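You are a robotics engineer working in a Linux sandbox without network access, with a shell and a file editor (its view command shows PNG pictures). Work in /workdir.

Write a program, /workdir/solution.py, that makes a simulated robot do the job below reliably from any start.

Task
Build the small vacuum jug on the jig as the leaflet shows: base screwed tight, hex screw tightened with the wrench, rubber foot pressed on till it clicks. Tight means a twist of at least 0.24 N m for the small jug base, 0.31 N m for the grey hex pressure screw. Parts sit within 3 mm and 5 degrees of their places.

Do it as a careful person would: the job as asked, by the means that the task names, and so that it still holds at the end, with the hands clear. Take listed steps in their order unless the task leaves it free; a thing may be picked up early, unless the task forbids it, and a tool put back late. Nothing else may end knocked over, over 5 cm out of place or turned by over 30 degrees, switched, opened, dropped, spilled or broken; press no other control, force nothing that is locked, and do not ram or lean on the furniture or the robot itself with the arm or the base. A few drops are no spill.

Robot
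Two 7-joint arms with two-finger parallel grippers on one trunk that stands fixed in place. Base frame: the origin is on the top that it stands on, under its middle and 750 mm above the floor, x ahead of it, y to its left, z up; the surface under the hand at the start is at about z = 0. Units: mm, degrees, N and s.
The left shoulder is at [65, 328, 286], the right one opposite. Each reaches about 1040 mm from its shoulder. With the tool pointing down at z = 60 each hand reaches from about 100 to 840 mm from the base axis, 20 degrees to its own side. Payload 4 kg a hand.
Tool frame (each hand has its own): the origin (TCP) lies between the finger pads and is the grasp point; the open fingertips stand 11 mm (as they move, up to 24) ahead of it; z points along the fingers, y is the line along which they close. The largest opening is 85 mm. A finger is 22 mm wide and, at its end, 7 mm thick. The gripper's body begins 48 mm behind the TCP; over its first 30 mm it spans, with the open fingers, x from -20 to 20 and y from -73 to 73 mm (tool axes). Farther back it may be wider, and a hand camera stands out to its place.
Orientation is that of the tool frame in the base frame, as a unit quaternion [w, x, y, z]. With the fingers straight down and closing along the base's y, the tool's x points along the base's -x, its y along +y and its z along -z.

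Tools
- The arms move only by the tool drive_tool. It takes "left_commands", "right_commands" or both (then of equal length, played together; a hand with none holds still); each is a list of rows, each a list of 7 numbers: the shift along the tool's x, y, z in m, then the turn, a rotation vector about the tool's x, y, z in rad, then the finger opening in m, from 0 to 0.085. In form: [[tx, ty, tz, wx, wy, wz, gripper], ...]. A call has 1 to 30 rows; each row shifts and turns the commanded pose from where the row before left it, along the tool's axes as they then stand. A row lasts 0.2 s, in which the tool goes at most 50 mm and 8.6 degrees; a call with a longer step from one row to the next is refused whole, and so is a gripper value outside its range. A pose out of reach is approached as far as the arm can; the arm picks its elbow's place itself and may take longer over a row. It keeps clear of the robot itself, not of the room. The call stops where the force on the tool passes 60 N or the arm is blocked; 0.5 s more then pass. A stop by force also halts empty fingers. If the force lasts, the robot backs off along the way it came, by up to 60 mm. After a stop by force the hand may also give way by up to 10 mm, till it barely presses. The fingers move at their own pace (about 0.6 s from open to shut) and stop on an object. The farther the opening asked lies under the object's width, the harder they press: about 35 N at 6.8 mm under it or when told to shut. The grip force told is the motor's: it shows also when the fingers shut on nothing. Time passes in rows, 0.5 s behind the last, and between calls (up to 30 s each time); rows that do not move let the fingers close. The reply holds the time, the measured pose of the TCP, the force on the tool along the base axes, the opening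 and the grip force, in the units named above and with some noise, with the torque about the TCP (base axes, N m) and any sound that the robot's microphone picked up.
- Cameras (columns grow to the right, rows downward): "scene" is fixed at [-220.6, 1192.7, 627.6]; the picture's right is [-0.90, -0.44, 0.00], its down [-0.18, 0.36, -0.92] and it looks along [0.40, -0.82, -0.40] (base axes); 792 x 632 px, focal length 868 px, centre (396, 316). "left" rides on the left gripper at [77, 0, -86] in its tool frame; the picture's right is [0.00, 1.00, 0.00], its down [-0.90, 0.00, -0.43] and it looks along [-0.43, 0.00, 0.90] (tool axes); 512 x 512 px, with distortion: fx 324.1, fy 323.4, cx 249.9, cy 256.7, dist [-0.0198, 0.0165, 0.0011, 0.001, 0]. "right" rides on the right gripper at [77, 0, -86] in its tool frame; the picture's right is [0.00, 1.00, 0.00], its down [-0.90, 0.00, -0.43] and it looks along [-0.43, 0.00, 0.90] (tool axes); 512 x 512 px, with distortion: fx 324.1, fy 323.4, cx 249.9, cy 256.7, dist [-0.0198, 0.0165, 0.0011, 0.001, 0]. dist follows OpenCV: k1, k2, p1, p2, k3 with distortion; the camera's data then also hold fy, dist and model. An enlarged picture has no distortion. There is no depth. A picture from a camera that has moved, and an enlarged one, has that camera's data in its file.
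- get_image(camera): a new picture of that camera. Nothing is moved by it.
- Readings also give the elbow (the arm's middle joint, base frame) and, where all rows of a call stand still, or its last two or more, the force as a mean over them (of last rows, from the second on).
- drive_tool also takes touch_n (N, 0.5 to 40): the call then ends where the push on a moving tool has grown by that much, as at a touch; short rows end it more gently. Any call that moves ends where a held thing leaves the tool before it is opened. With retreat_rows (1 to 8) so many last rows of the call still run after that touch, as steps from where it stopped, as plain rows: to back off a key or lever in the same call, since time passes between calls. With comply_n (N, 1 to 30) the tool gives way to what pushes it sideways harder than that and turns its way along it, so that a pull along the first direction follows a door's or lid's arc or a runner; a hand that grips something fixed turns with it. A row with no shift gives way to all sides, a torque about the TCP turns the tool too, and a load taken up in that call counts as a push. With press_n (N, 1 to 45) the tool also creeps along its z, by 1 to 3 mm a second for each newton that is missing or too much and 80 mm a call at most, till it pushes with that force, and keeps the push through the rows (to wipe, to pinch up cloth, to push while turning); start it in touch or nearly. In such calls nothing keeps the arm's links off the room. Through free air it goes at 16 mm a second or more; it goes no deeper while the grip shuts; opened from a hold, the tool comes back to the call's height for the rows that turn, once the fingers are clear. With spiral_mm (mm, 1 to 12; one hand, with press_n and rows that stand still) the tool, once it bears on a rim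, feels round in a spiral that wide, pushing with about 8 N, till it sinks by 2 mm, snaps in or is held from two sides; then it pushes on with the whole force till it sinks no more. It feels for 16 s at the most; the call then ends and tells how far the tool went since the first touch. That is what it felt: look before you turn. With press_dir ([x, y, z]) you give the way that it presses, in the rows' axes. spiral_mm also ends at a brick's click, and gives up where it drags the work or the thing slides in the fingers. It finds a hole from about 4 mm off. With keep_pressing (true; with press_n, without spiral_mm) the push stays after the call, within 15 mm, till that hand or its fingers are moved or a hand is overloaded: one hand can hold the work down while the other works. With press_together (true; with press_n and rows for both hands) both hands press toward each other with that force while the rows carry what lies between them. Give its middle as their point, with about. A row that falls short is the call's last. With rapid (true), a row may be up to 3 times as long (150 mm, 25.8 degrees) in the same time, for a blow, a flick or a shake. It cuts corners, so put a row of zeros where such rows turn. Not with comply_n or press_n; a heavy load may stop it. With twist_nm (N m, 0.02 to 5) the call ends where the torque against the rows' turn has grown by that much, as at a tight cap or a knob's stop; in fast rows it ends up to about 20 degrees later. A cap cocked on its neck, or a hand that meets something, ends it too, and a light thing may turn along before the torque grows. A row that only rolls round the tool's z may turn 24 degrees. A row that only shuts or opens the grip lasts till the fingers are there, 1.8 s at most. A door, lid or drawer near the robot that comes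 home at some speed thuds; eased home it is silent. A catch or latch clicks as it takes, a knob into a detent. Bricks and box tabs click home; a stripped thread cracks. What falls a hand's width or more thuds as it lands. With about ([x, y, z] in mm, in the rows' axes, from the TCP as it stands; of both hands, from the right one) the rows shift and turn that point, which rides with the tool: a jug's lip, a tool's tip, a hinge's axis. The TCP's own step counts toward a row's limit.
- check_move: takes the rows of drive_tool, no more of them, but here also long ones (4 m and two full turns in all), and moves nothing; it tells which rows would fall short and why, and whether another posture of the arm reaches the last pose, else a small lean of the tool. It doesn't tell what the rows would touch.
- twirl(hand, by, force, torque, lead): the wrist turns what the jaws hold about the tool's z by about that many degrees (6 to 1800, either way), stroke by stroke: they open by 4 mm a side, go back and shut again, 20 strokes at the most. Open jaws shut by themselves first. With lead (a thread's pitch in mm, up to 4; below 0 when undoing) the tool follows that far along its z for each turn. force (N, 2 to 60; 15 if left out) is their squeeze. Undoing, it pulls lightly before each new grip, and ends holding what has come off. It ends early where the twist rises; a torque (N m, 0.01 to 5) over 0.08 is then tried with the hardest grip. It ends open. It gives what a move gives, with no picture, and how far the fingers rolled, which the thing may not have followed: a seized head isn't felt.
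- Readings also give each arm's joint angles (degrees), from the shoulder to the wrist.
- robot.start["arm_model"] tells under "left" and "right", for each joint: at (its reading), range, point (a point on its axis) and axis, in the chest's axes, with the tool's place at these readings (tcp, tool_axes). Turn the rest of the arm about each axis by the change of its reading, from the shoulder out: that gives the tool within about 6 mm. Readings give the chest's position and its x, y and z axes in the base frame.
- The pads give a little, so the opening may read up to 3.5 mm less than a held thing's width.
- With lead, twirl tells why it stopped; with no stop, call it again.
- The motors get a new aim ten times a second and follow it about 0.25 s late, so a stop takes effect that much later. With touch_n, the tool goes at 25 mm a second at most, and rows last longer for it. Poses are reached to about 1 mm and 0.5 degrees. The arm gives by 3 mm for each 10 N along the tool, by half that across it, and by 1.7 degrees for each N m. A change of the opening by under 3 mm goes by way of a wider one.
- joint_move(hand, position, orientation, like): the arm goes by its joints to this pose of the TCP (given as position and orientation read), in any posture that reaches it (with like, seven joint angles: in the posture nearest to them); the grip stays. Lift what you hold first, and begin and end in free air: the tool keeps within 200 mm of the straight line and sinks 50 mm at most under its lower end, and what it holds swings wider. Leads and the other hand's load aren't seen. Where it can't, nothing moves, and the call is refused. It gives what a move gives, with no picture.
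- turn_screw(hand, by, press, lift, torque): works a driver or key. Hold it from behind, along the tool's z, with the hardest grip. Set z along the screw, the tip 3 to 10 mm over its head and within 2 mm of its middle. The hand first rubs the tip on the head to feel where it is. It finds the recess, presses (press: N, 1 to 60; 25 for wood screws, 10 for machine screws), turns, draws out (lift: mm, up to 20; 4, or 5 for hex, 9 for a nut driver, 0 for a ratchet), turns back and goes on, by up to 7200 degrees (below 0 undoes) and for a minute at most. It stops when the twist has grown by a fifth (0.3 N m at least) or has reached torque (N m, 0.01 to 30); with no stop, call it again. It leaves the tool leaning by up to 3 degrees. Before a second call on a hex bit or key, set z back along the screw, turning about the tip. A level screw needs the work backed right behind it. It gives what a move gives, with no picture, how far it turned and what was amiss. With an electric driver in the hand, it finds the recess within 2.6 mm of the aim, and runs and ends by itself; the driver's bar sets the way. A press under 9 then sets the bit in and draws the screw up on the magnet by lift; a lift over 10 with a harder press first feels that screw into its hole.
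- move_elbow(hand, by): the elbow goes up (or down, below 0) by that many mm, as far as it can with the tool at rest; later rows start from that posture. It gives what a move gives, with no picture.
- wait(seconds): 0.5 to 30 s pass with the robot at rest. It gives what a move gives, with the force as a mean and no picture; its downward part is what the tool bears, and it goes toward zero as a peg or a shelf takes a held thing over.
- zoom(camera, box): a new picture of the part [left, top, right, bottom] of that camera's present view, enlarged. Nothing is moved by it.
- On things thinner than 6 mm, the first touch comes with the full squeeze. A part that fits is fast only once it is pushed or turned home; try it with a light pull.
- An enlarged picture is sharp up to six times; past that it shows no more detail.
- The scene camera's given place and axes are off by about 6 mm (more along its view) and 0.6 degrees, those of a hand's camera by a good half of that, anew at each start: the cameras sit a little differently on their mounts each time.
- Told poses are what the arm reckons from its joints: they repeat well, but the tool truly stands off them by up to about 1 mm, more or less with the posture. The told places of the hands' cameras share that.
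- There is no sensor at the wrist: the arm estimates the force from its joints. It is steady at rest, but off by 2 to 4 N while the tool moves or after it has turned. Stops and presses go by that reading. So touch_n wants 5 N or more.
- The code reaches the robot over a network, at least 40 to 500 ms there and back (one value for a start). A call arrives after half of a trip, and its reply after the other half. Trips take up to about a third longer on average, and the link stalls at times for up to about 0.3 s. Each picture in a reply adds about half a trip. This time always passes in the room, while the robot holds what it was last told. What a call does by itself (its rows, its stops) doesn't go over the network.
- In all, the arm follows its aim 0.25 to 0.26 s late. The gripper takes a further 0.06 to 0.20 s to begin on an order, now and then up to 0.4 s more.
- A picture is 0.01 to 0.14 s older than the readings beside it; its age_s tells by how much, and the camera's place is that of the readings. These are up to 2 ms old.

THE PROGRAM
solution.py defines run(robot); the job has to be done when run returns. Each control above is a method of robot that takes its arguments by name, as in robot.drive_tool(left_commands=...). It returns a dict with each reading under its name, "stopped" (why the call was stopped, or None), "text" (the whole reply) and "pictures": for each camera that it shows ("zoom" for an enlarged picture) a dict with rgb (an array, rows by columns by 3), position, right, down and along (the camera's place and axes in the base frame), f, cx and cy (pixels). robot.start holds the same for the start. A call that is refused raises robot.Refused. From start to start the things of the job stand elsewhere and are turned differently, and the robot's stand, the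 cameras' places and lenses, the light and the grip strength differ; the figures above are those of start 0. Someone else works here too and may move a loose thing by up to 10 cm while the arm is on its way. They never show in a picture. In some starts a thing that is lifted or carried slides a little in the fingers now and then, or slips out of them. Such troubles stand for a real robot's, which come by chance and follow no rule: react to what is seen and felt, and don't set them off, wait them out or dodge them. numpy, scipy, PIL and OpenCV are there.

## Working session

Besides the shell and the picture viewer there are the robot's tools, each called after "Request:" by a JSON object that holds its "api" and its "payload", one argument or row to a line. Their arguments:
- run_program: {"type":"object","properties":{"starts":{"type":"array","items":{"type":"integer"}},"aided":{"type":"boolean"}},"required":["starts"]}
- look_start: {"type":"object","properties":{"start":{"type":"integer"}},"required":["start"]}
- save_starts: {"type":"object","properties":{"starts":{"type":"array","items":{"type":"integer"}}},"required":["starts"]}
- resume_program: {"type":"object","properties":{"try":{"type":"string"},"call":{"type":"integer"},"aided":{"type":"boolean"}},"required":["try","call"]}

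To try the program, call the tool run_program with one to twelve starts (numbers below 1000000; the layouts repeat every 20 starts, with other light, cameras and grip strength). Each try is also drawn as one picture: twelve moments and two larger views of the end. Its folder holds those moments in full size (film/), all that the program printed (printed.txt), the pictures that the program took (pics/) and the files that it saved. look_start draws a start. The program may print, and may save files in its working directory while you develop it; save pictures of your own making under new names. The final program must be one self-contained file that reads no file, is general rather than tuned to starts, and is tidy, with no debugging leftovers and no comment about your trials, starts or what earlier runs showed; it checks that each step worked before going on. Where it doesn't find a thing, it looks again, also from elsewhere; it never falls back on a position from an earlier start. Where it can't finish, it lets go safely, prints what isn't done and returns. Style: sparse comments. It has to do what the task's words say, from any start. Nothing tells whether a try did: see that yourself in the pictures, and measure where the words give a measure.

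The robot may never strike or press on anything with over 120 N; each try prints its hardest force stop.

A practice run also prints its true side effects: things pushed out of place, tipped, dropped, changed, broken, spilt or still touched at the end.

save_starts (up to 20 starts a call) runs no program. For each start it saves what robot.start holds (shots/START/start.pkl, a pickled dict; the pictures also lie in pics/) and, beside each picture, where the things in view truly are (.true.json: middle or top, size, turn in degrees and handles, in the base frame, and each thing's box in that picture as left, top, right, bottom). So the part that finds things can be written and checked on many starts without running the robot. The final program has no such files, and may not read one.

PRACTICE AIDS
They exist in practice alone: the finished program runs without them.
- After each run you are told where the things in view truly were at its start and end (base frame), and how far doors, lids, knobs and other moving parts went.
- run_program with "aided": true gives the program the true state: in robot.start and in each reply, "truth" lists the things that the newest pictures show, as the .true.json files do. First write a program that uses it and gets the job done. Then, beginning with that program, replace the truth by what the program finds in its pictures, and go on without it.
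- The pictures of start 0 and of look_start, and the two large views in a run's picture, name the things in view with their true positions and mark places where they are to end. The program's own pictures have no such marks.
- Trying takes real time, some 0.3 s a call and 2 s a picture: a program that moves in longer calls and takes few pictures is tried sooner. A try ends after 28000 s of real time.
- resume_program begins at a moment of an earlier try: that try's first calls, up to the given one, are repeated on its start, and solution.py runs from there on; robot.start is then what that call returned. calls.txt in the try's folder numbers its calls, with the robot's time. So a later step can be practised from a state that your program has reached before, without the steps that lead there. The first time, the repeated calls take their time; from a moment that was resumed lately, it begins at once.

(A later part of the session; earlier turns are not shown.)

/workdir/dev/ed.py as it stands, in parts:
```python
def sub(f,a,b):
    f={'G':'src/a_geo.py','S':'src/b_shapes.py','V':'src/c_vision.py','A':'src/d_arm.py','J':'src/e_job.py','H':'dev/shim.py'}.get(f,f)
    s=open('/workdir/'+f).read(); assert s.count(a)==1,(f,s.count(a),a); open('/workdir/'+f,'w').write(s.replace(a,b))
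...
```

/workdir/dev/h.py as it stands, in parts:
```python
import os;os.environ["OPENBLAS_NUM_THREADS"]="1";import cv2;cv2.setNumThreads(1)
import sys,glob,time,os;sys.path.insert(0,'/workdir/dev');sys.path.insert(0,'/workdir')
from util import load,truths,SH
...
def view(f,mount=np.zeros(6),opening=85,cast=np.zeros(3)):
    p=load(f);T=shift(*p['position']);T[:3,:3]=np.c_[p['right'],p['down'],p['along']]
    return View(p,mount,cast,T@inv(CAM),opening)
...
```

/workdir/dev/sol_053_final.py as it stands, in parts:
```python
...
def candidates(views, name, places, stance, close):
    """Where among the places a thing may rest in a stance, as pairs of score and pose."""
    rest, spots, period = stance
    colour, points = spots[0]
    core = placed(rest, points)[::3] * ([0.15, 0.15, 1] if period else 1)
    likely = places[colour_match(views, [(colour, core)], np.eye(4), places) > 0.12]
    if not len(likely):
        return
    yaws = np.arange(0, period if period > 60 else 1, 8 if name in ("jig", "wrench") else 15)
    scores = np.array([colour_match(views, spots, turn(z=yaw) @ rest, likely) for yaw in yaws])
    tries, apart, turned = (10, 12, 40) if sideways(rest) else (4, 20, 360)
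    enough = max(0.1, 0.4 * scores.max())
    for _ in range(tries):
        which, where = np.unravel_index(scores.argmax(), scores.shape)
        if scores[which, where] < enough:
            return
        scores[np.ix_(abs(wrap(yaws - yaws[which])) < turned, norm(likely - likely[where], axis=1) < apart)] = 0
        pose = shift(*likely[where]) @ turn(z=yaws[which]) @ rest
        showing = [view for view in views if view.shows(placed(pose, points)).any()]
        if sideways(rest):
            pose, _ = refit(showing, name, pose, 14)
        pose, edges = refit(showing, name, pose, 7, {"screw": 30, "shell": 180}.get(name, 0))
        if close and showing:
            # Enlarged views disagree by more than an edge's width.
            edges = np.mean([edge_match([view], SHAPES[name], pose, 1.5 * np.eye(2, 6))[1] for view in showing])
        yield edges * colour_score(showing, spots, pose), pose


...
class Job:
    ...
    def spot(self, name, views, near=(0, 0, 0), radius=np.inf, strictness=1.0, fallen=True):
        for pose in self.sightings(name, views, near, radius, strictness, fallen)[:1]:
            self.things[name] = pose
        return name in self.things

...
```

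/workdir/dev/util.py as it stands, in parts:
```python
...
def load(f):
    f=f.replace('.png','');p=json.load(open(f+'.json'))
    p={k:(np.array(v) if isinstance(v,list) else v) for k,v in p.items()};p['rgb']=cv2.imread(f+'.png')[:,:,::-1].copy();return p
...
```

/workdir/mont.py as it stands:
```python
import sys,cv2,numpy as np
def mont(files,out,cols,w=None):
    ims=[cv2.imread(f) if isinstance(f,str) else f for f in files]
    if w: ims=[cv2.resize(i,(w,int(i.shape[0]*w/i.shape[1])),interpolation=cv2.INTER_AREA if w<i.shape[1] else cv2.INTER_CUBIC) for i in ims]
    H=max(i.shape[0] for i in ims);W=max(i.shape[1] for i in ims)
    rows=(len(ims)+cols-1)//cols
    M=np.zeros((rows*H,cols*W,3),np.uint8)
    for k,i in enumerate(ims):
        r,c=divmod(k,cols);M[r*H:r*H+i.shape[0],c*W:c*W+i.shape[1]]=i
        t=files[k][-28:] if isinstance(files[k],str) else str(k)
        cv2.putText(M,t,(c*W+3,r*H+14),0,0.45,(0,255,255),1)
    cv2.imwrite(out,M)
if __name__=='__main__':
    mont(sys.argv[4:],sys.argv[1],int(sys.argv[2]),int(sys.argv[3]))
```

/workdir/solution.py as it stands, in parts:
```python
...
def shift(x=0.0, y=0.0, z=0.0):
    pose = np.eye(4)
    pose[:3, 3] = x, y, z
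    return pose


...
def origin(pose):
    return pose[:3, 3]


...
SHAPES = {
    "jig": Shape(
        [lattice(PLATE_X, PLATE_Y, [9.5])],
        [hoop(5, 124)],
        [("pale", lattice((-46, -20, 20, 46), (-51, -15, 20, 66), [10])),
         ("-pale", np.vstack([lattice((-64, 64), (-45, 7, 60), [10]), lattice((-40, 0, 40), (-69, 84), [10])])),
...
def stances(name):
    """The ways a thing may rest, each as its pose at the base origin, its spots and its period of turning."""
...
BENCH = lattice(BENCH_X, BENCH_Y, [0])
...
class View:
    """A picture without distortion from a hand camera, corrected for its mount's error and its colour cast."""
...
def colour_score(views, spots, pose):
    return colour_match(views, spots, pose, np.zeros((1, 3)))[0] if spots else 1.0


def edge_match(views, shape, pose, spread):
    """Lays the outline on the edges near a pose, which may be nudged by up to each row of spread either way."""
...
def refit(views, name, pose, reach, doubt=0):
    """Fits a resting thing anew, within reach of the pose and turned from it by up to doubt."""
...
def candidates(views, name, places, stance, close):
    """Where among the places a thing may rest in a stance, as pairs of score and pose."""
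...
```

View /tmp/m412.png

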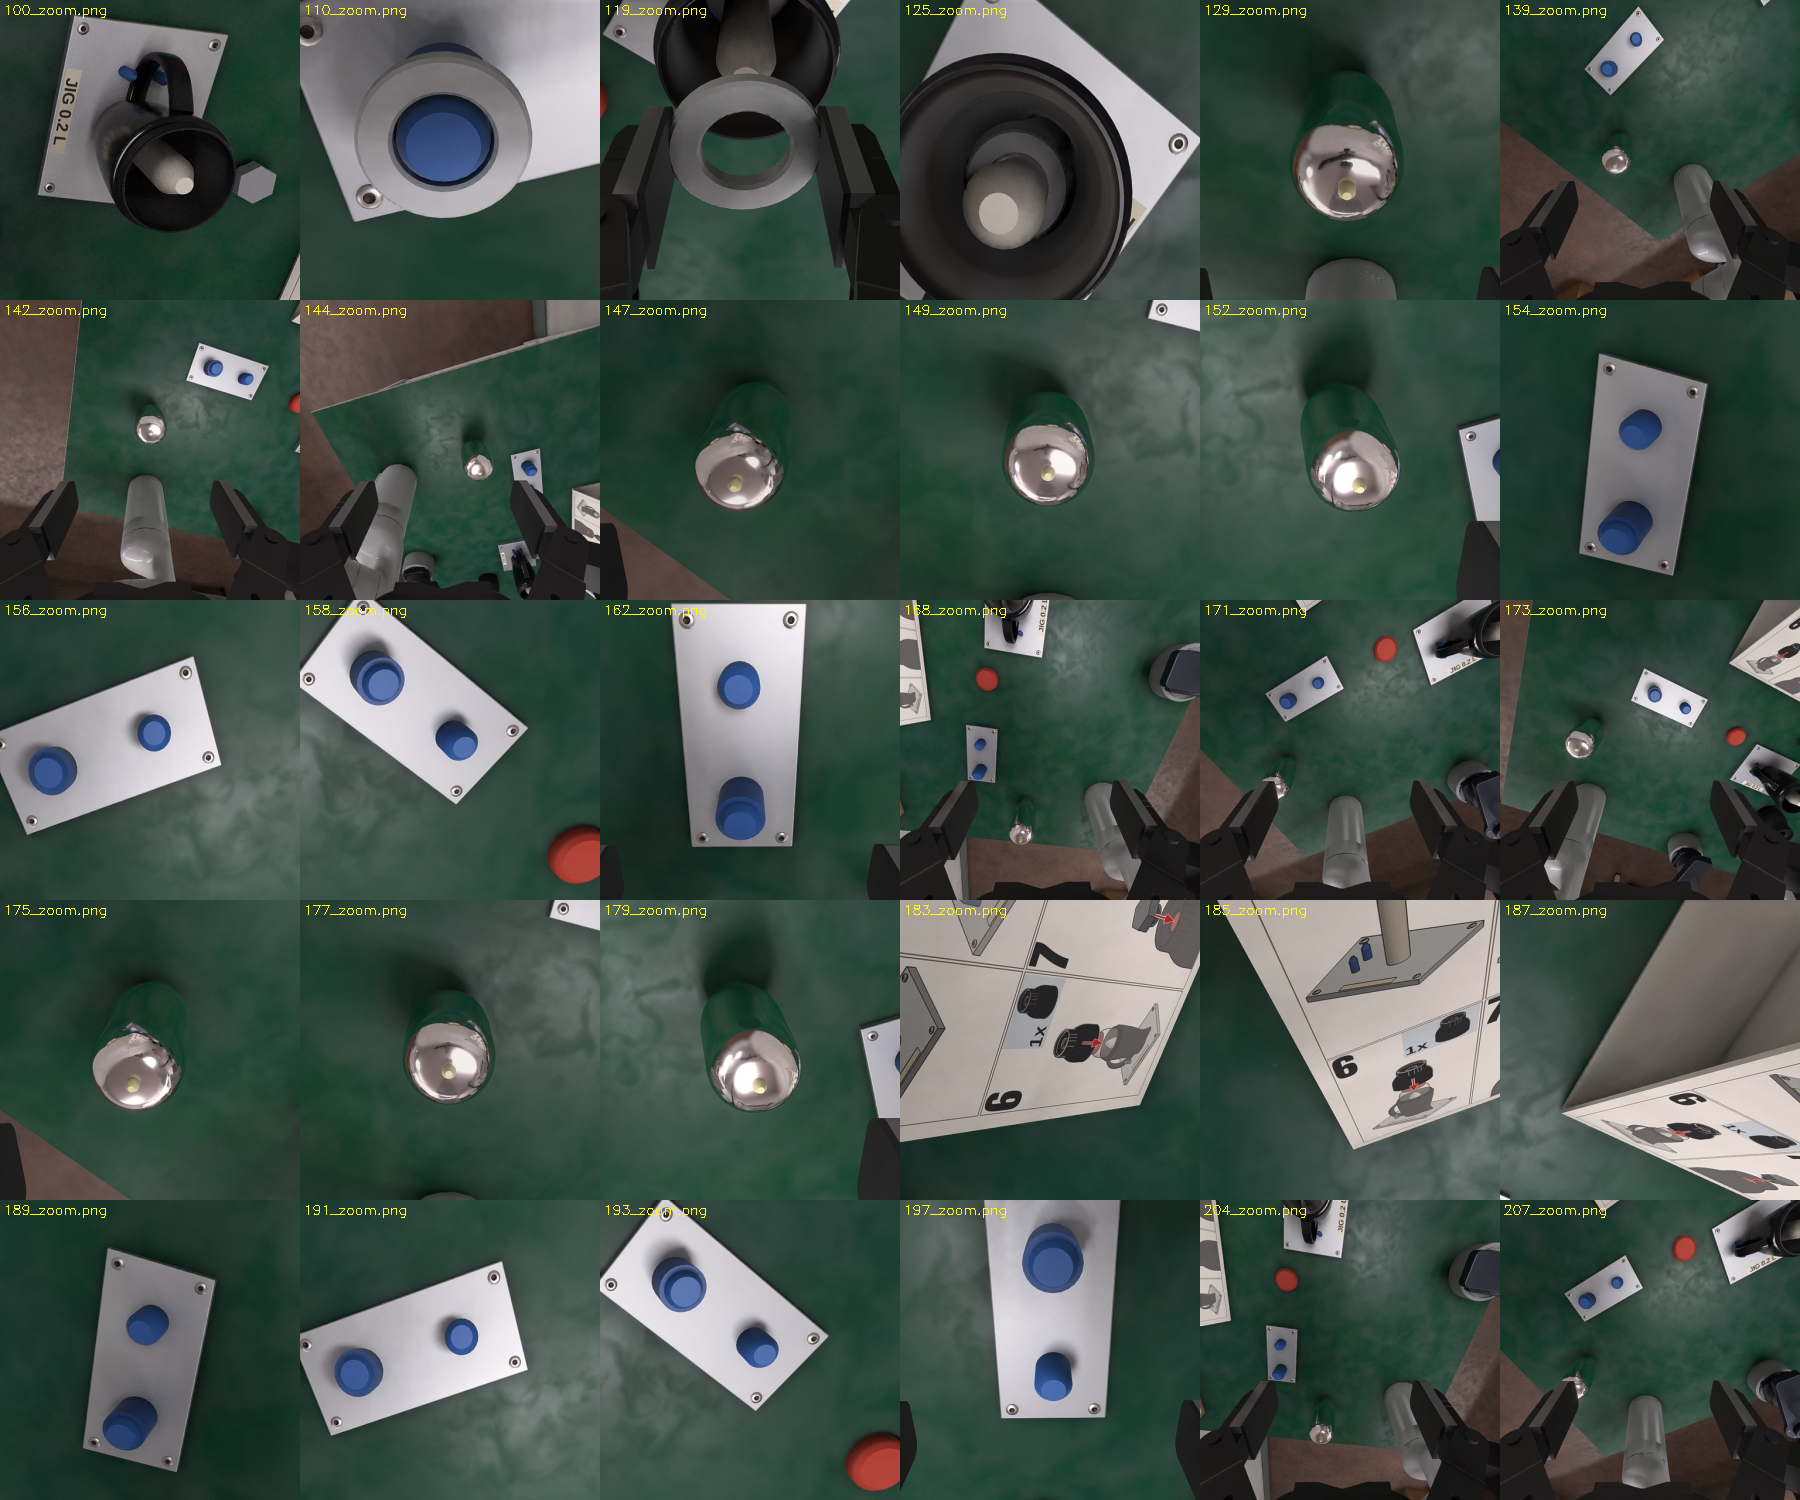

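View /tmp/m417.png

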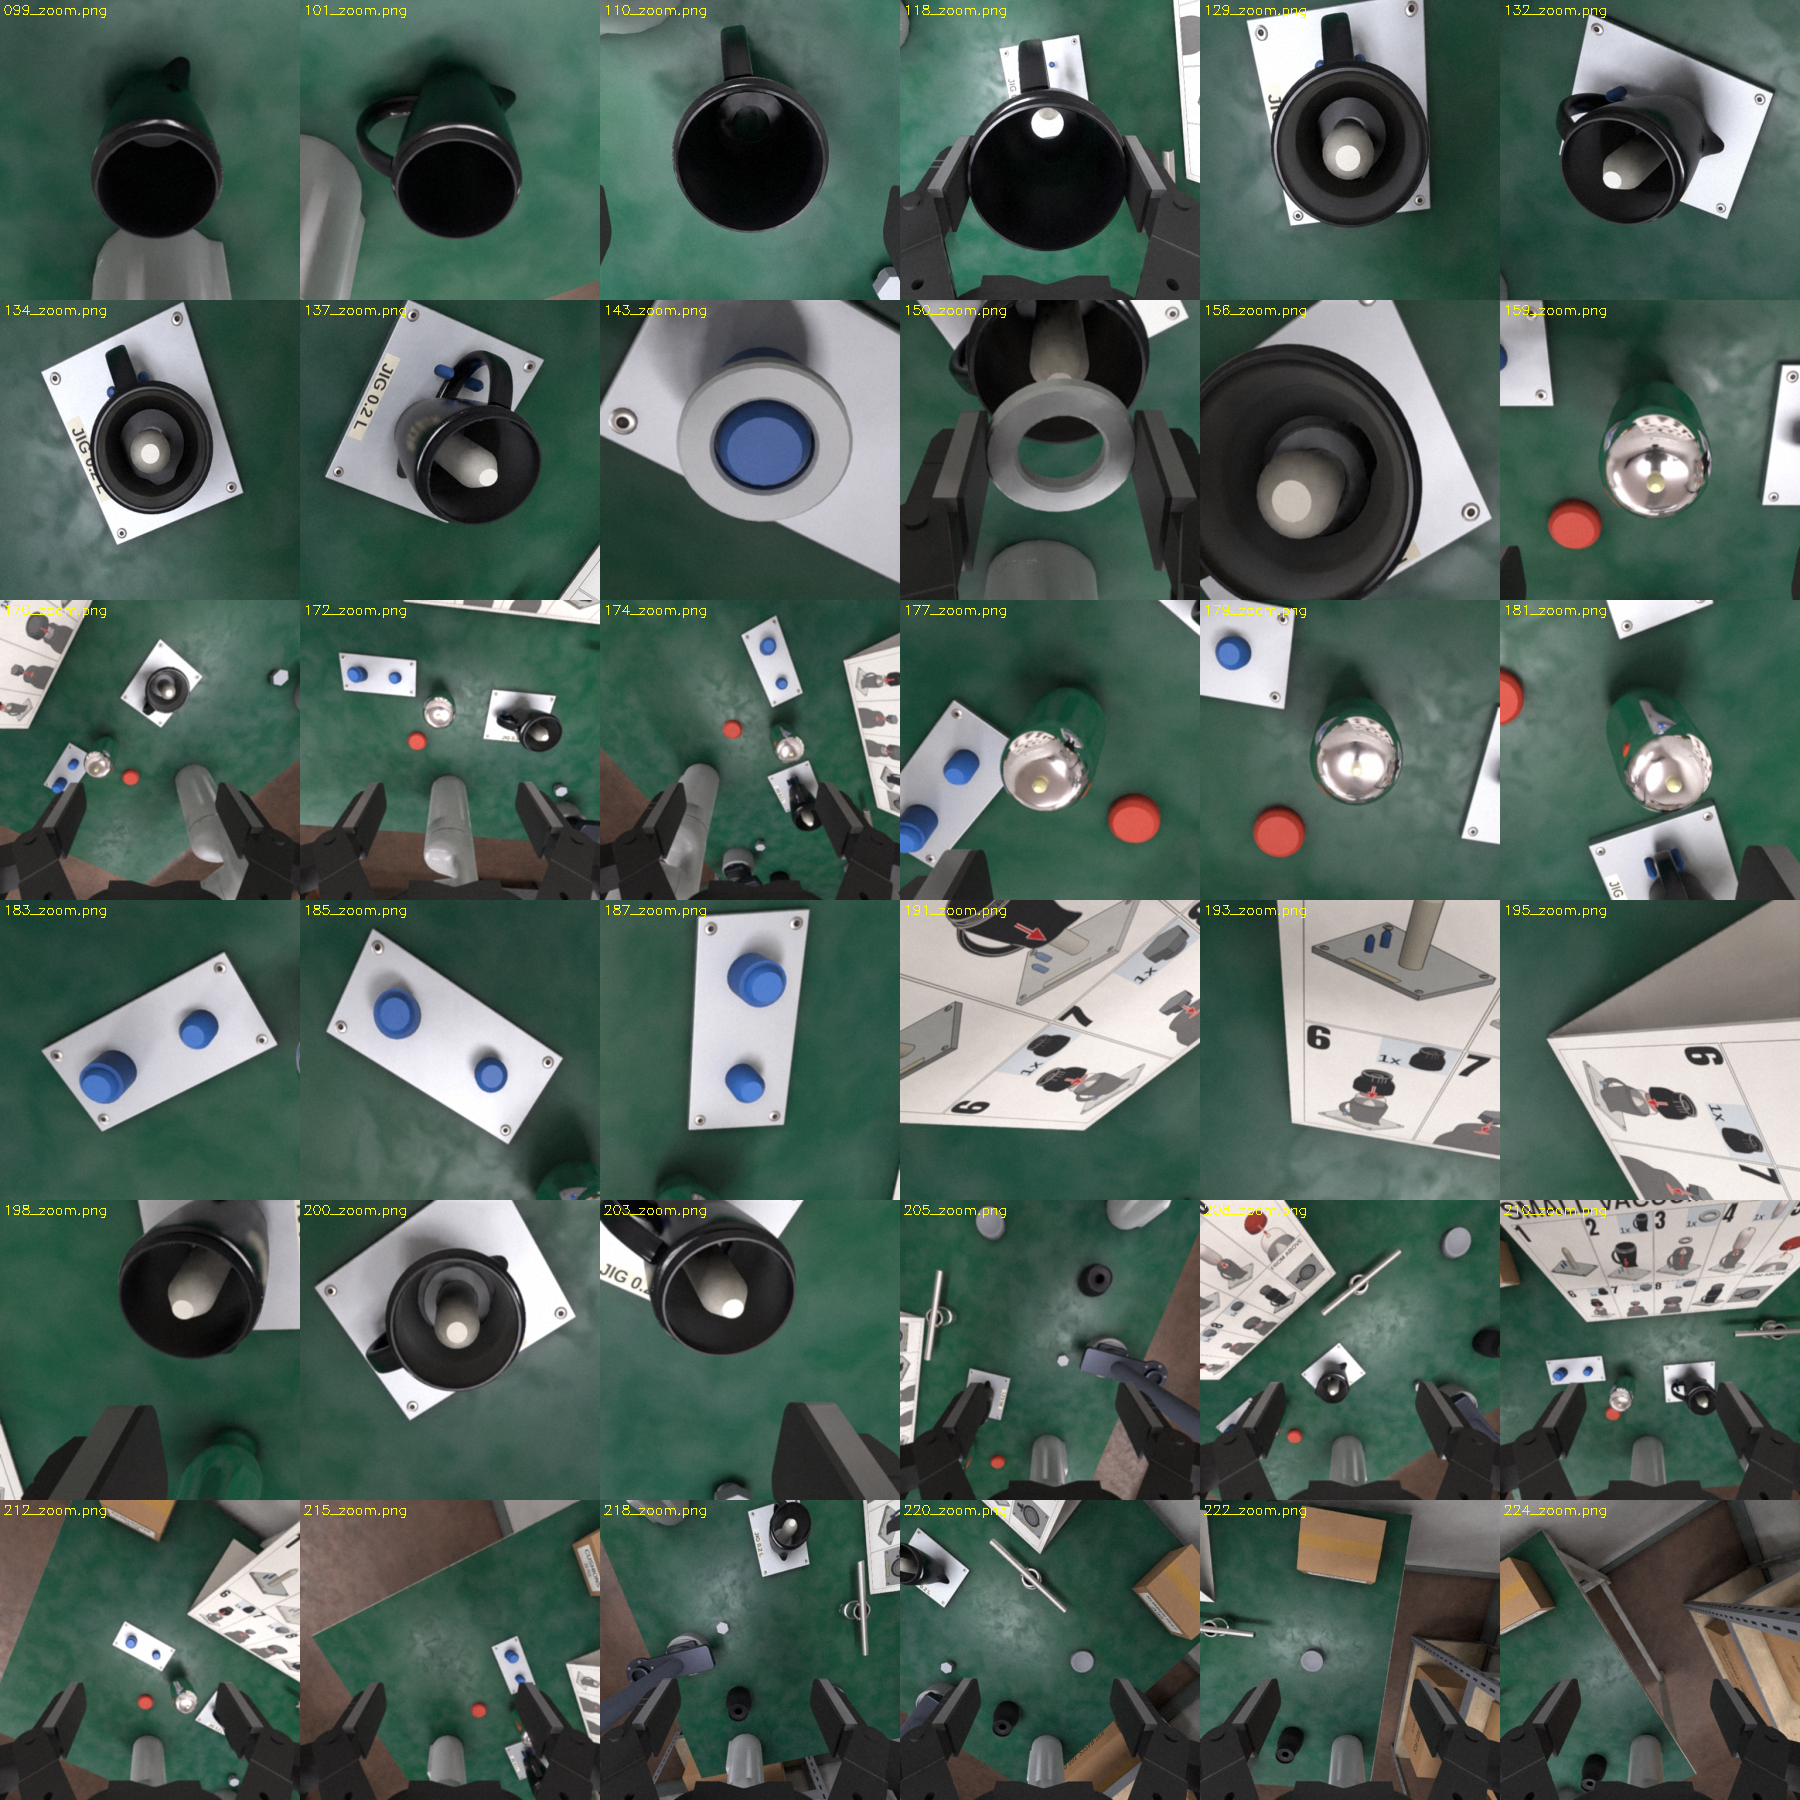

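```bash
cd /workdir; cat dev/h.py | head -40; nproc; cat > /tmp/t1.py <<'E'
import sys, json, numpy as np, cv2
sys.path.insert(0,'/workdir')
import solution as S
from PIL import Image
def V(run,n):
    p=f'/workdir/runs/{run}/pics/{n:03d}_zoom'
    d=json.load(open(p+'.json')); d['rgb']=np.array(Image.open(p+'.png').convert('RGB'))
    told=S.shift(*d['position']); told[:3,:3]=np.c_[d['right'],d['down'],d['along']]
    return S.View(d,np.zeros(6),np.zeros(3),told@S.inv(S.CAMERA),85)
if __name__=='__main__':
  for run,ns,xy in (('053_start412',(147,149,152),(263,378)),('053_start412',(175,177,179),(263,378)),('053_start417',(177,179,181),(294,369))):
    vs=[V(run,n) for n in ns]
    pose,e=S.refit(vs,'liner',S.shift(*xy),10)
    ee=[S.edge_match([v],S.SHAPES['liner'],pose,1.5*np.eye(2,6))[1] for v in vs]
    print(run,S.origin(pose).round(1),round(e,3),np.round(ee,3),[round(S.colour_score(vs,[s],pose),2) for s in S.SHAPES['liner'].spots],round(S.colour_score(vs,S.SHAPES['liner'].spots,pose),3))
    places=S.BENCH[S.norm(S.BENCH[:,:2]-xy,axis=1)<35]
    for st in S.stances('liner'):
        print('   ',[(round(s,3),S.origin(p).round()) for s,p in S.candidates(vs,'liner',places,st,True)])
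E
time python /tmp/t1.py; cd runs/053_start415; cat printed.txt; cd pics;  F=$(ls *_zoom.png | sort -n | sed -n 27,50p); python /workdir/mont.py /tmp/m415.png 6 300 $F
```

```text
import os;os.environ["OPENBLAS_NUM_THREADS"]="1";import cv2;cv2.setNumThreads(1)
import sys,glob,time,os;sys.path.insert(0,'/workdir/dev');sys.path.insert(0,'/workdir')
from util import load,truths,SH
from mont import mont
import json,pickle
exec(''.join(open(f).read() for f in sorted(glob.glob('/workdir/src/*.py'))))
np.set_printoptions(suppress=True,precision=2,linewidth=170)
CAM=shift(77,0,-86);CAM[:3,:3]=np.array([[0,1,0],[-.9025,0,-.4307],[-.4307,0,.9025]]).T
def view(f,mount=np.zeros(6),opening=85,cast=np.zeros(3)):
    p=load(f);T=shift(*p['position']);T[:3,:3]=np.c_[p['right'],p['down'],p['along']]
    return View(p,mount,cast,T@inv(CAM),opening)
def draw(v,name=None,pose=None,img=None,col=(0,255,255)):
    if img is None: img=(np.power(v.rgb[:,:,::-1]/255.,.6)*255*(0.75+0.25*v.clear[...,None])).astype(np.uint8).copy()
    if name:
        for u in v.outline(SHAPES[name] if isinstance(name,str) else name,pose)[1]: cv2.circle(img,tuple(int(round(k*16)) for k in u),8,col,-1,cv2.LINE_AA,4)
    return img
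def tpose(n,t):
    if n=='liner' and t[3]: return shift(t[0],t[1])@turn(z=-86)@stances('liner')[1][0]
    return shift(t[0],t[1],34 if n=='ring' else 0)@turn(z=t[2]+(90 if n=='shell' else 0))
@cache
def casts(d):
    M=np.array(json.load(open(d+'/mounts.json')));fs=sorted(glob.glob(d+'/pics/*zoom.png'),key=lambda f:int(os.path.basename(f).split('_')[0]))
    return [colour_cast([view(f,M[a]) for f in fs[12-4*a:16-4*a]],tpose('jig',truths(d)['jig'])) for a in (0,1)]
def survey(d):
    M=np.array(json.load(open(d+'/mounts.json')))
    return [view(f,M[i//4],85,casts(d)[i//4]) for i,f in enumerate(sorted(glob.glob(d+'/pics/*zoom.png'),key=lambda f:int(os.path.basename(f).split('_')[0]))[:8])]
def recs(d):
    fs=sorted(glob.glob(d+'/pics/*zoom.png'),key=lambda f:int(os.path.basename(f).split('_')[0]));R=pickle.load(open(d+'/recs.pkl','rb'))
    for r in R:r['file']=fs[r['zoom']];r['dir']=d
    return R
def rview(r): return View(load(r['file']),r['mount'],casts(r['dir'])[r['side']=='right'],r['tool'],r['opening'])
def rdraw(r,pose=None):
    v=rview(r);im=draw(v,r['name'],r['after'][0] if pose is None else pose);cv2.putText(im,f"{r['dir'].split('start')[-1]} {r['kind']} {r['zoom']} {r['after'][1]:.2f}",(40,24),0,.8,(255,255,255),2);return im
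2
053_start412 [261.1 382.7   0. ] 0.111 [0.015 0.031 0.369] [np.float64(0.78), np.float64(0.3), np.float64(0.88)] 0.266
    [(np.float64(0.021), array([266., 379.,   0.])), (np.float64(0.036), array([261., 383.,   0.])), (np.float64(0.007), array([273., 392.,   0.])), (np.float64(0.011), array([252., 375.,   0.]))]
    [(np.float64(0.016), array([285., 293.,  28.])), (np.float64(0.017), array([283., 294.,  28.])), (np.float64(0.014), array([280., 278.,  28.])), (np.float64(0.013), array([280., 277.,  28.])), (np.float64(0.016), array([255., 467.,  28.])), (np.float64(0.016), array([255., 467.,  28.])), (np.float64(0.016), array([259., 433.,  28.])), (np.float64(0.018), array([215., 420.,  28.])), (np.float64(0.017), array([217., 421.,  28.])), (np.float64(0.013), array([252., 473.,  28.]))]
053_start412 [261.  382.6   0. ] 0.11 [0.02  0.031 0.37 ] [np.float64(0.79), np.float64(0.3), np.float64(0.88)] 0.267
    [(np.float64(0.021), array([266., 379.,   0.])), (np.float64(0.037), array([261., 383.,   0.])), (np.float64(0.004), array([275., 388.,   0.])), (np.float64(0.012), array([252., 376.,   0.]))]
    [(np.float64(0.015), array([284., 296.,  28.])), (np.float64(0.016), array([284., 284.,  28.])), (np.float64(0.013), array([281., 277.,  28.])), (np.float64(0.013), array([251., 473.,  28.])), (np.float64(0.013), array([281., 277.,  28.])), (np.float64(0.015), array([255., 467.,  28.])), (np.float64(0.019), array([217., 422.,  28.])), (np.float64(0.013), array([251., 471.,  28.])), (np.float64(0.017), array([259., 433.,  28.])), (np.float64(0.015), array([205., 414.,  28.]))]
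053_start417 [297.7 369.    0. ] 0.095 [0.029 0.121 0.26 ] [np.float64(0.82), np.float64(0.19), np.float64(0.77)] 0.147
    [(np.float64(0.031), array([293., 365.,   0.])), (np.float64(0.01), array([311., 365.,   0.])), (np.float64(0.009), array([298., 376.,   0.])), (np.float64(0.01), array([301., 349.,   0.]))]
    [(np.float64(0.017), array([332., 289.,  28.])), (np.float64(0.009), array([248., 453.,  28.])), (np.float64(0.017), array([322., 281.,  28.])), (np.float64(0.013), array([314., 263.,  28.])), (np.float64(0.014), array([248., 404.,  28.])), (np.float64(0.017), array([332., 289.,  28.])), (np.float64(0.016), array([341., 280.,  28.])), (np.float64(0.016), array([332., 289.,  28.])), (np.float64(0.011), array([283., 412.,  28.])), (np.float64(0.018), array([268., 315.,  28.]))]
Trying again: a part slipped out of the fingers.
Trying again: the cushion is nowhere to be seen.
Trying again: the cushion is nowhere to be seen.
Trying again: the cushion is nowhere to be seen.
Trying again: the cushion is nowhere to be seen.
Stopped: the cushion is nowhere to be seen. Not done: cushion on the liner, base on the shell, base screwed tight, screw in the base, screw started, wrench on the screw, screw tightened, wrench off the screw, screw checked, foot on the base, foot pressed home, wrench put back.
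real	0m7.230s
user	0m12.128s
sys	0m0.392s
```

View /tmp/m415.png

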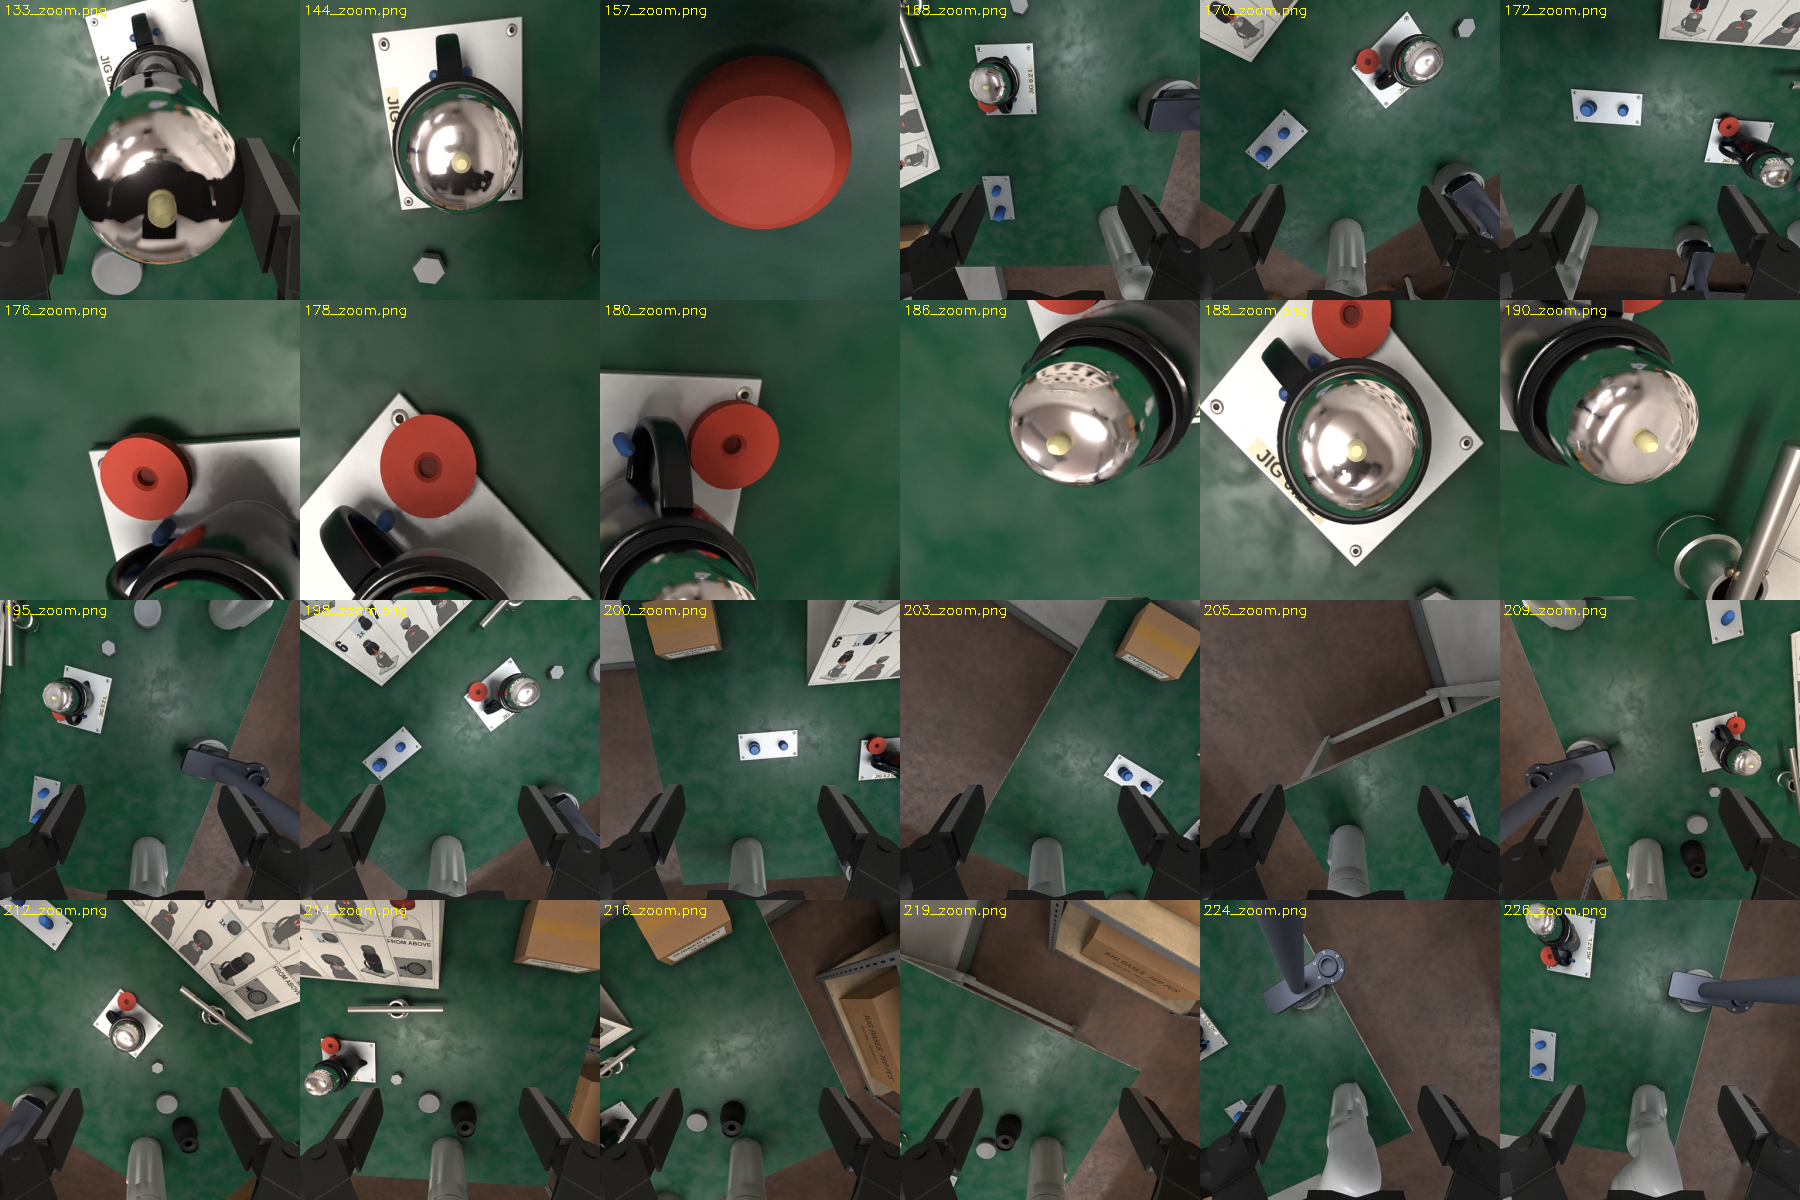

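```bash
cd /workdir; python - <<'E'
p='src/c_vision.py'; s=open(p).read()
a='''    rest, spots, period = stance
    colour, points = spots[0]
'''
b='''    rest, spots, period = stance
    if close:
        # Even a mirror looks plain when enlarged.
        spots = [spot for spot in spots if spot[0] != "-plain"]
    colour, points = spots[0]
'''
assert s.count(a)==1; open(p,'w').write(s.replace(a,b))
E
./mk.sh final; diff solution.py dev/sol_053_final.py; cat > /tmp/t2.py <<'E'
import os;os.environ["OPENBLAS_NUM_THREADS"]="1"
import sys; sys.path.insert(0,'/tmp')
from t1 import *
def aimed(vs):
    A=np.zeros((3,3));b=np.zeros(3)
    for v in vs:
        d=v.told[:3,:3]@np.r_[(255.5-v.centre)/v.focal,1];d/=np.linalg.norm(d);P=np.eye(3)-np.outer(d,d);A+=P;b+=P@v.told[:3,3]
    return np.linalg.solve(A,b)
for what,run,ns in (('liner','053_start412',(147,149,152)),('liner','053_start417',(177,179,181)),('pegs','053_start412',(154,156,158)),('leaflet','053_start412',(183,185,187)),('pegs','053_start417',(183,185,187)),('leaflet','053_start417',(191,193,195))):
    vs=[V(run,n) for n in ns]; xy=aimed(vs)[:2]
    places=S.BENCH[S.norm(S.BENCH[:,:2]-xy,axis=1)<35]
    print(what,run,xy.round(),[(round(float(s),3),S.origin(p).round().tolist()) for s,p in S.candidates(vs,'liner',places,S.stances('liner')[0],True)])
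E
python /tmp/t2.py; cp solution.py dev/sol_054_final.py
```

```text
1402 solution.py
431,433d430
<     if close:
<         # Even a mirror looks plain when enlarged.
<         spots = [spot for spot in spots if spot[0] != "-plain"]
liner 053_start412 [263. 380.] [(0.107, [261.0, 383.0, 0.0]), (0.018, [258.0, 397.0, 0.0]), (0.013, [284.0, 382.0, 0.0]), (0.011, [245.0, 377.0, 0.0])]
liner 053_start417 [294. 370.] [(0.092, [298.0, 369.0, 0.0]), (0.028, [297.0, 356.0, 0.0]), (0.017, [310.0, 372.0, 0.0]), (0.009, [291.0, 392.0, 0.0])]
pegs 053_start412 [379. 223.] [(0.008, [389.0, 242.0, 0.0]), (0.014, [389.0, 211.0, 0.0]), (0.011, [387.0, 256.0, 0.0]), (0.007, [360.0, 198.0, 0.0])]
leaflet 053_start412 [567. 158.] [(0.02, [548.0, 147.0, 0.0]), (0.013, [539.0, 164.0, 0.0]), (0.017, [548.0, 166.0, 0.0]), (0.011, [569.0, 150.0, 0.0])]
pegs 053_start417 [336. 493.] [(0.015, [342.0, 470.0, 0.0]), (0.01, [337.0, 493.0, 0.0]), (0.009, [309.0, 504.0, 0.0]), (0.01, [341.0, 517.0, 0.0])]
leaflet 053_start417 [517. 412.] [(0.017, [492.0, 400.0, 0.0]), (0.009, [529.0, 425.0, 0.0]), (0.01, [492.0, 423.0, 0.0]), (0.012, [512.0, 407.0, 0.0])]
```

Request:
{"api": "run_program", "payload": {
  "starts": [425,426,427,428]
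}}

```text
start 425: the program ran to its end; ended at 922 s after 503 calls; force stops 0; side effects: none; picture: runs/054_start425/film.png
truly, at the start (base frame, mm): small jug shell middle [152.0, 97.0, 53.0], turned 150.0 degrees; small seal ring middle [385.0, 286.0, 37.0], turned -90.0 degrees; small glass liner middle [358.0, 112.0, 66.0], turned 72.0 degrees; red rubber cushion middle [217.0, 1.0, 7.0], turned 174.0 degrees; small jug base middle [201.0, -240.0, 38.0], turned 109.0 degrees; grey hex pressure screw middle [198.0, -445.0, 11.0], turned -151.0 degrees; grey rubber foot middle [199.0, -86.0, 11.0], turned -27.0 degrees; bench socket wrench middle [334.0, -274.0, 36.0], turned -98.0 degrees; leaflet middle [566.0, -77.0, 133.0], turned -85.0 degrees
truly, at the end (base frame, mm): small jug shell middle [324.0, -48.0, 63.0], turned -92.0 degrees; small seal ring middle [324.0, -60.0, 26.0], turned -119.0 degrees; small glass liner middle [324.0, -60.0, 95.0], turned 50.0 degrees; red rubber cushion middle [325.0, -60.0, 159.0], turned 148.0 degrees; small jug base middle [324.0, -60.0, 144.0], turned 127.0 degrees; grey rubber foot middle [324.0, -60.0, 185.0], turned -42.0 degrees; bench socket wrench middle [335.0, -273.0, 36.0], turned -98.0 degrees
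The jug is built.

start 426: the program ran to its end; ended at 1091 s after 476 calls; force stops 0; side effects: none; picture: runs/054_start426/film.png
truly, at the start (base frame, mm): small jug shell middle [382.0, 119.0, 53.0], turned 134.0 degrees; small seal ring middle [385.0, 286.0, 37.0], turned -90.0 degrees; small glass liner middle [139.0, 192.0, 66.0], turned 174.0 degrees; red rubber cushion middle [207.0, 82.0, 7.0], turned -155.0 degrees; small jug base middle [320.0, -310.0, 38.0], turned -109.0 degrees; grey hex pressure screw middle [318.0, -204.0, 11.0], turned -98.0 degrees; grey rubber foot middle [274.0, -429.0, 11.0], turned -151.0 degrees; leaflet middle [596.0, 43.0, 133.0], turned -95.0 degrees; bench socket wrench middle [442.0, -311.0, 36.0], turned -108.0 degrees
truly, at the end (base frame, mm): small jug shell middle [324.0, -48.0, 63.0], turned -92.0 degrees; small seal ring middle [324.0, -60.0, 26.0], turned -135.0 degrees; small jug base middle [324.0, -60.0, 144.0], turned -71.0 degrees; grey hex pressure screw middle [324.0, -60.0, 178.0], turned -162.0 degrees; grey rubber foot middle [324.0, -60.0, 185.0], turned -111.0 degrees; bench socket wrench middle [443.0, -310.0, 36.0], turned -108.0 degrees
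The jug is built.

start 427: the program ran to its end; ended at 864 s after 441 calls; force stops 0; side effects: none; picture: runs/054_start427/film.png
truly, at the start (base frame, mm): small jug shell middle [343.0, 201.0, 53.0], turned 121.0 degrees; small seal ring middle [385.0, 386.0, 37.0], turned -90.0 degrees; small glass liner middle [444.0, 71.0, 66.0], turned 47.0 degrees; red rubber cushion middle [196.0, 150.0, 7.0], turned -81.0 degrees; small jug base middle [234.0, -144.0, 38.0], turned -139.0 degrees; grey hex pressure screw middle [243.0, -4.0, 11.0], turned -93.0 degrees; grey rubber foot middle [242.0, -286.0, 11.0], turned -64.0 degrees; bench socket wrench middle [408.0, -245.0, 36.0], turned -79.0 degrees; leaflet middle [615.0, 47.0, 133.0], turned -90.0 degrees
truly, at the end (base frame, mm): small jug shell middle [324.0, 52.0, 63.0], turned -92.0 degrees; small seal ring middle [324.0, 40.0, 26.0], turned -157.0 degrees; small glass liner middle [324.0, 40.0, 95.0], turned 23.0 degrees; red rubber cushion middle [324.0, 40.0, 159.0], turned -104.0 degrees; small jug base middle [324.0, 40.0, 144.0], turned -117.0 degrees; grey hex pressure screw middle [324.0, 40.0, 178.0], turned -66.0 degrees; grey rubber foot middle [324.0, 40.0, 185.0], turned -44.0 degrees; bench socket wrench middle [407.0, -244.0, 36.0], turned -79.0 degrees
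The jug is built.

start 428: the program ran to its end; ended at 441 s after 222 calls; force stops 0; side effects: none; picture: runs/054_start428/film.png
truly, at the start (base frame, mm): small jug shell middle [495.0, 329.0, 53.0], turned -63.0 degrees; small seal ring middle [385.0, 286.0, 37.0], turned -90.0 degrees; small glass liner middle [122.0, 234.0, 66.0], turned 30.0 degrees; red rubber cushion middle [293.0, 106.0, 7.0], turned -144.0 degrees; small jug base middle [432.0, -67.0, 38.0], turned 121.0 degrees; grey hex pressure screw middle [291.0, -339.0, 11.0], turned -25.0 degrees; grey rubber foot middle [299.0, -487.0, 11.0], turned 104.0 degrees; leaflet middle [594.0, 1.0, 133.0], turned -90.0 degrees; bench socket wrench middle [446.0, -321.0, 36.0], turned -96.0 degrees
truly, at the end (base frame, mm): small jug shell middle [325.0, -49.0, 63.0], turned -90.0 degrees; small seal ring middle [365.0, 70.0, 3.0], turned -117.0 degrees; small glass liner middle [326.0, -61.0, 89.0], turned 50.0 degrees; red rubber cushion middle [293.0, 106.0, 7.0], turned -144.0 degrees; small jug base middle [432.0, -67.0, 38.0], turned 121.0 degrees; grey hex pressure screw middle [291.0, -339.0, 11.0], turned -25.0 degrees; grey rubber foot middle [299.0, -487.0, 11.0], turned 104.0 degrees; bench socket wrench middle [446.0, -321.0, 36.0], turned -96.0 degrees
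Trying again: the liner does not sit at its height.
Trying again: the liner does not sit at its height.
Trying again: the liner does not sit at its height.
Trying again: the liner does not sit at its height.
Stopped: the liner does not sit at its height. Not done: liner in the shell, cushion on the liner, base on the shell, base screwed tight, screw in the base, screw started, wrench on the screw, screw tightened, wrench off the screw, screw checked, foot on the base, foot pressed home, wrench put back.
```

```bash
cd /workdir/runs/054_start428/pics; F=$(ls *_zoom.png | sort -n | sed -n 22,33p); python /workdir/mont.py /tmp/m428.png 4 400 $F; sed -n 84,130p ../calls.txt | tr '\n' ';'; cd /workdir; python mont.py /tmp/ends.png 3 600 $(for s in 425 426 427; do ls runs/054_start$s/film/*.png | sort | tail -1; done)
```

```text
84 183.2 s drive_tool;85 184.5 s drive_tool;86 185.7 s drive_tool;87 189.2 s drive_tool;88 190.2 s drive_tool;89 191.5 s drive_tool;90 193.0 s drive_tool;91 193.1 s zoom;92 195.6 s drive_tool;93 200.8 s drive_tool;94 201.6 s drive_tool;95 208.2 s drive_tool;96 209.6 s drive_tool;97 210.4 s drive_tool;98 210.5 s zoom;99 214.8 s drive_tool;100 216.0 s drive_tool;101 217.3 s drive_tool;102 218.8 s drive_tool;103 221.9 s drive_tool;104 222.9 s drive_tool;105 223.7 s drive_tool;106 223.8 s zoom;107 225.2 s drive_tool;108 226.0 s drive_tool;109 231.8 s drive_tool;110 234.5 s drive_tool;111 235.5 s drive_tool;112 236.3 s drive_tool;113 239.7 s drive_tool;114 240.7 s drive_tool;115 242.1 s drive_tool;116 242.8 s drive_tool;117 244.1 s drive_tool;118 245.5 s drive_tool;119 245.6 s zoom;120 247.1 s drive_tool;121 248.2 s drive_tool;122 253.8 s drive_tool;123 255.8 s drive_tool;124 257.8 s drive_tool;125 257.8 s zoom;126 262.1 s drive_tool;127 263.1 s drive_tool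;128 264.5 s drive_tool;129 265.7 s drive_tool;130 266.5 s drive_tool;
```

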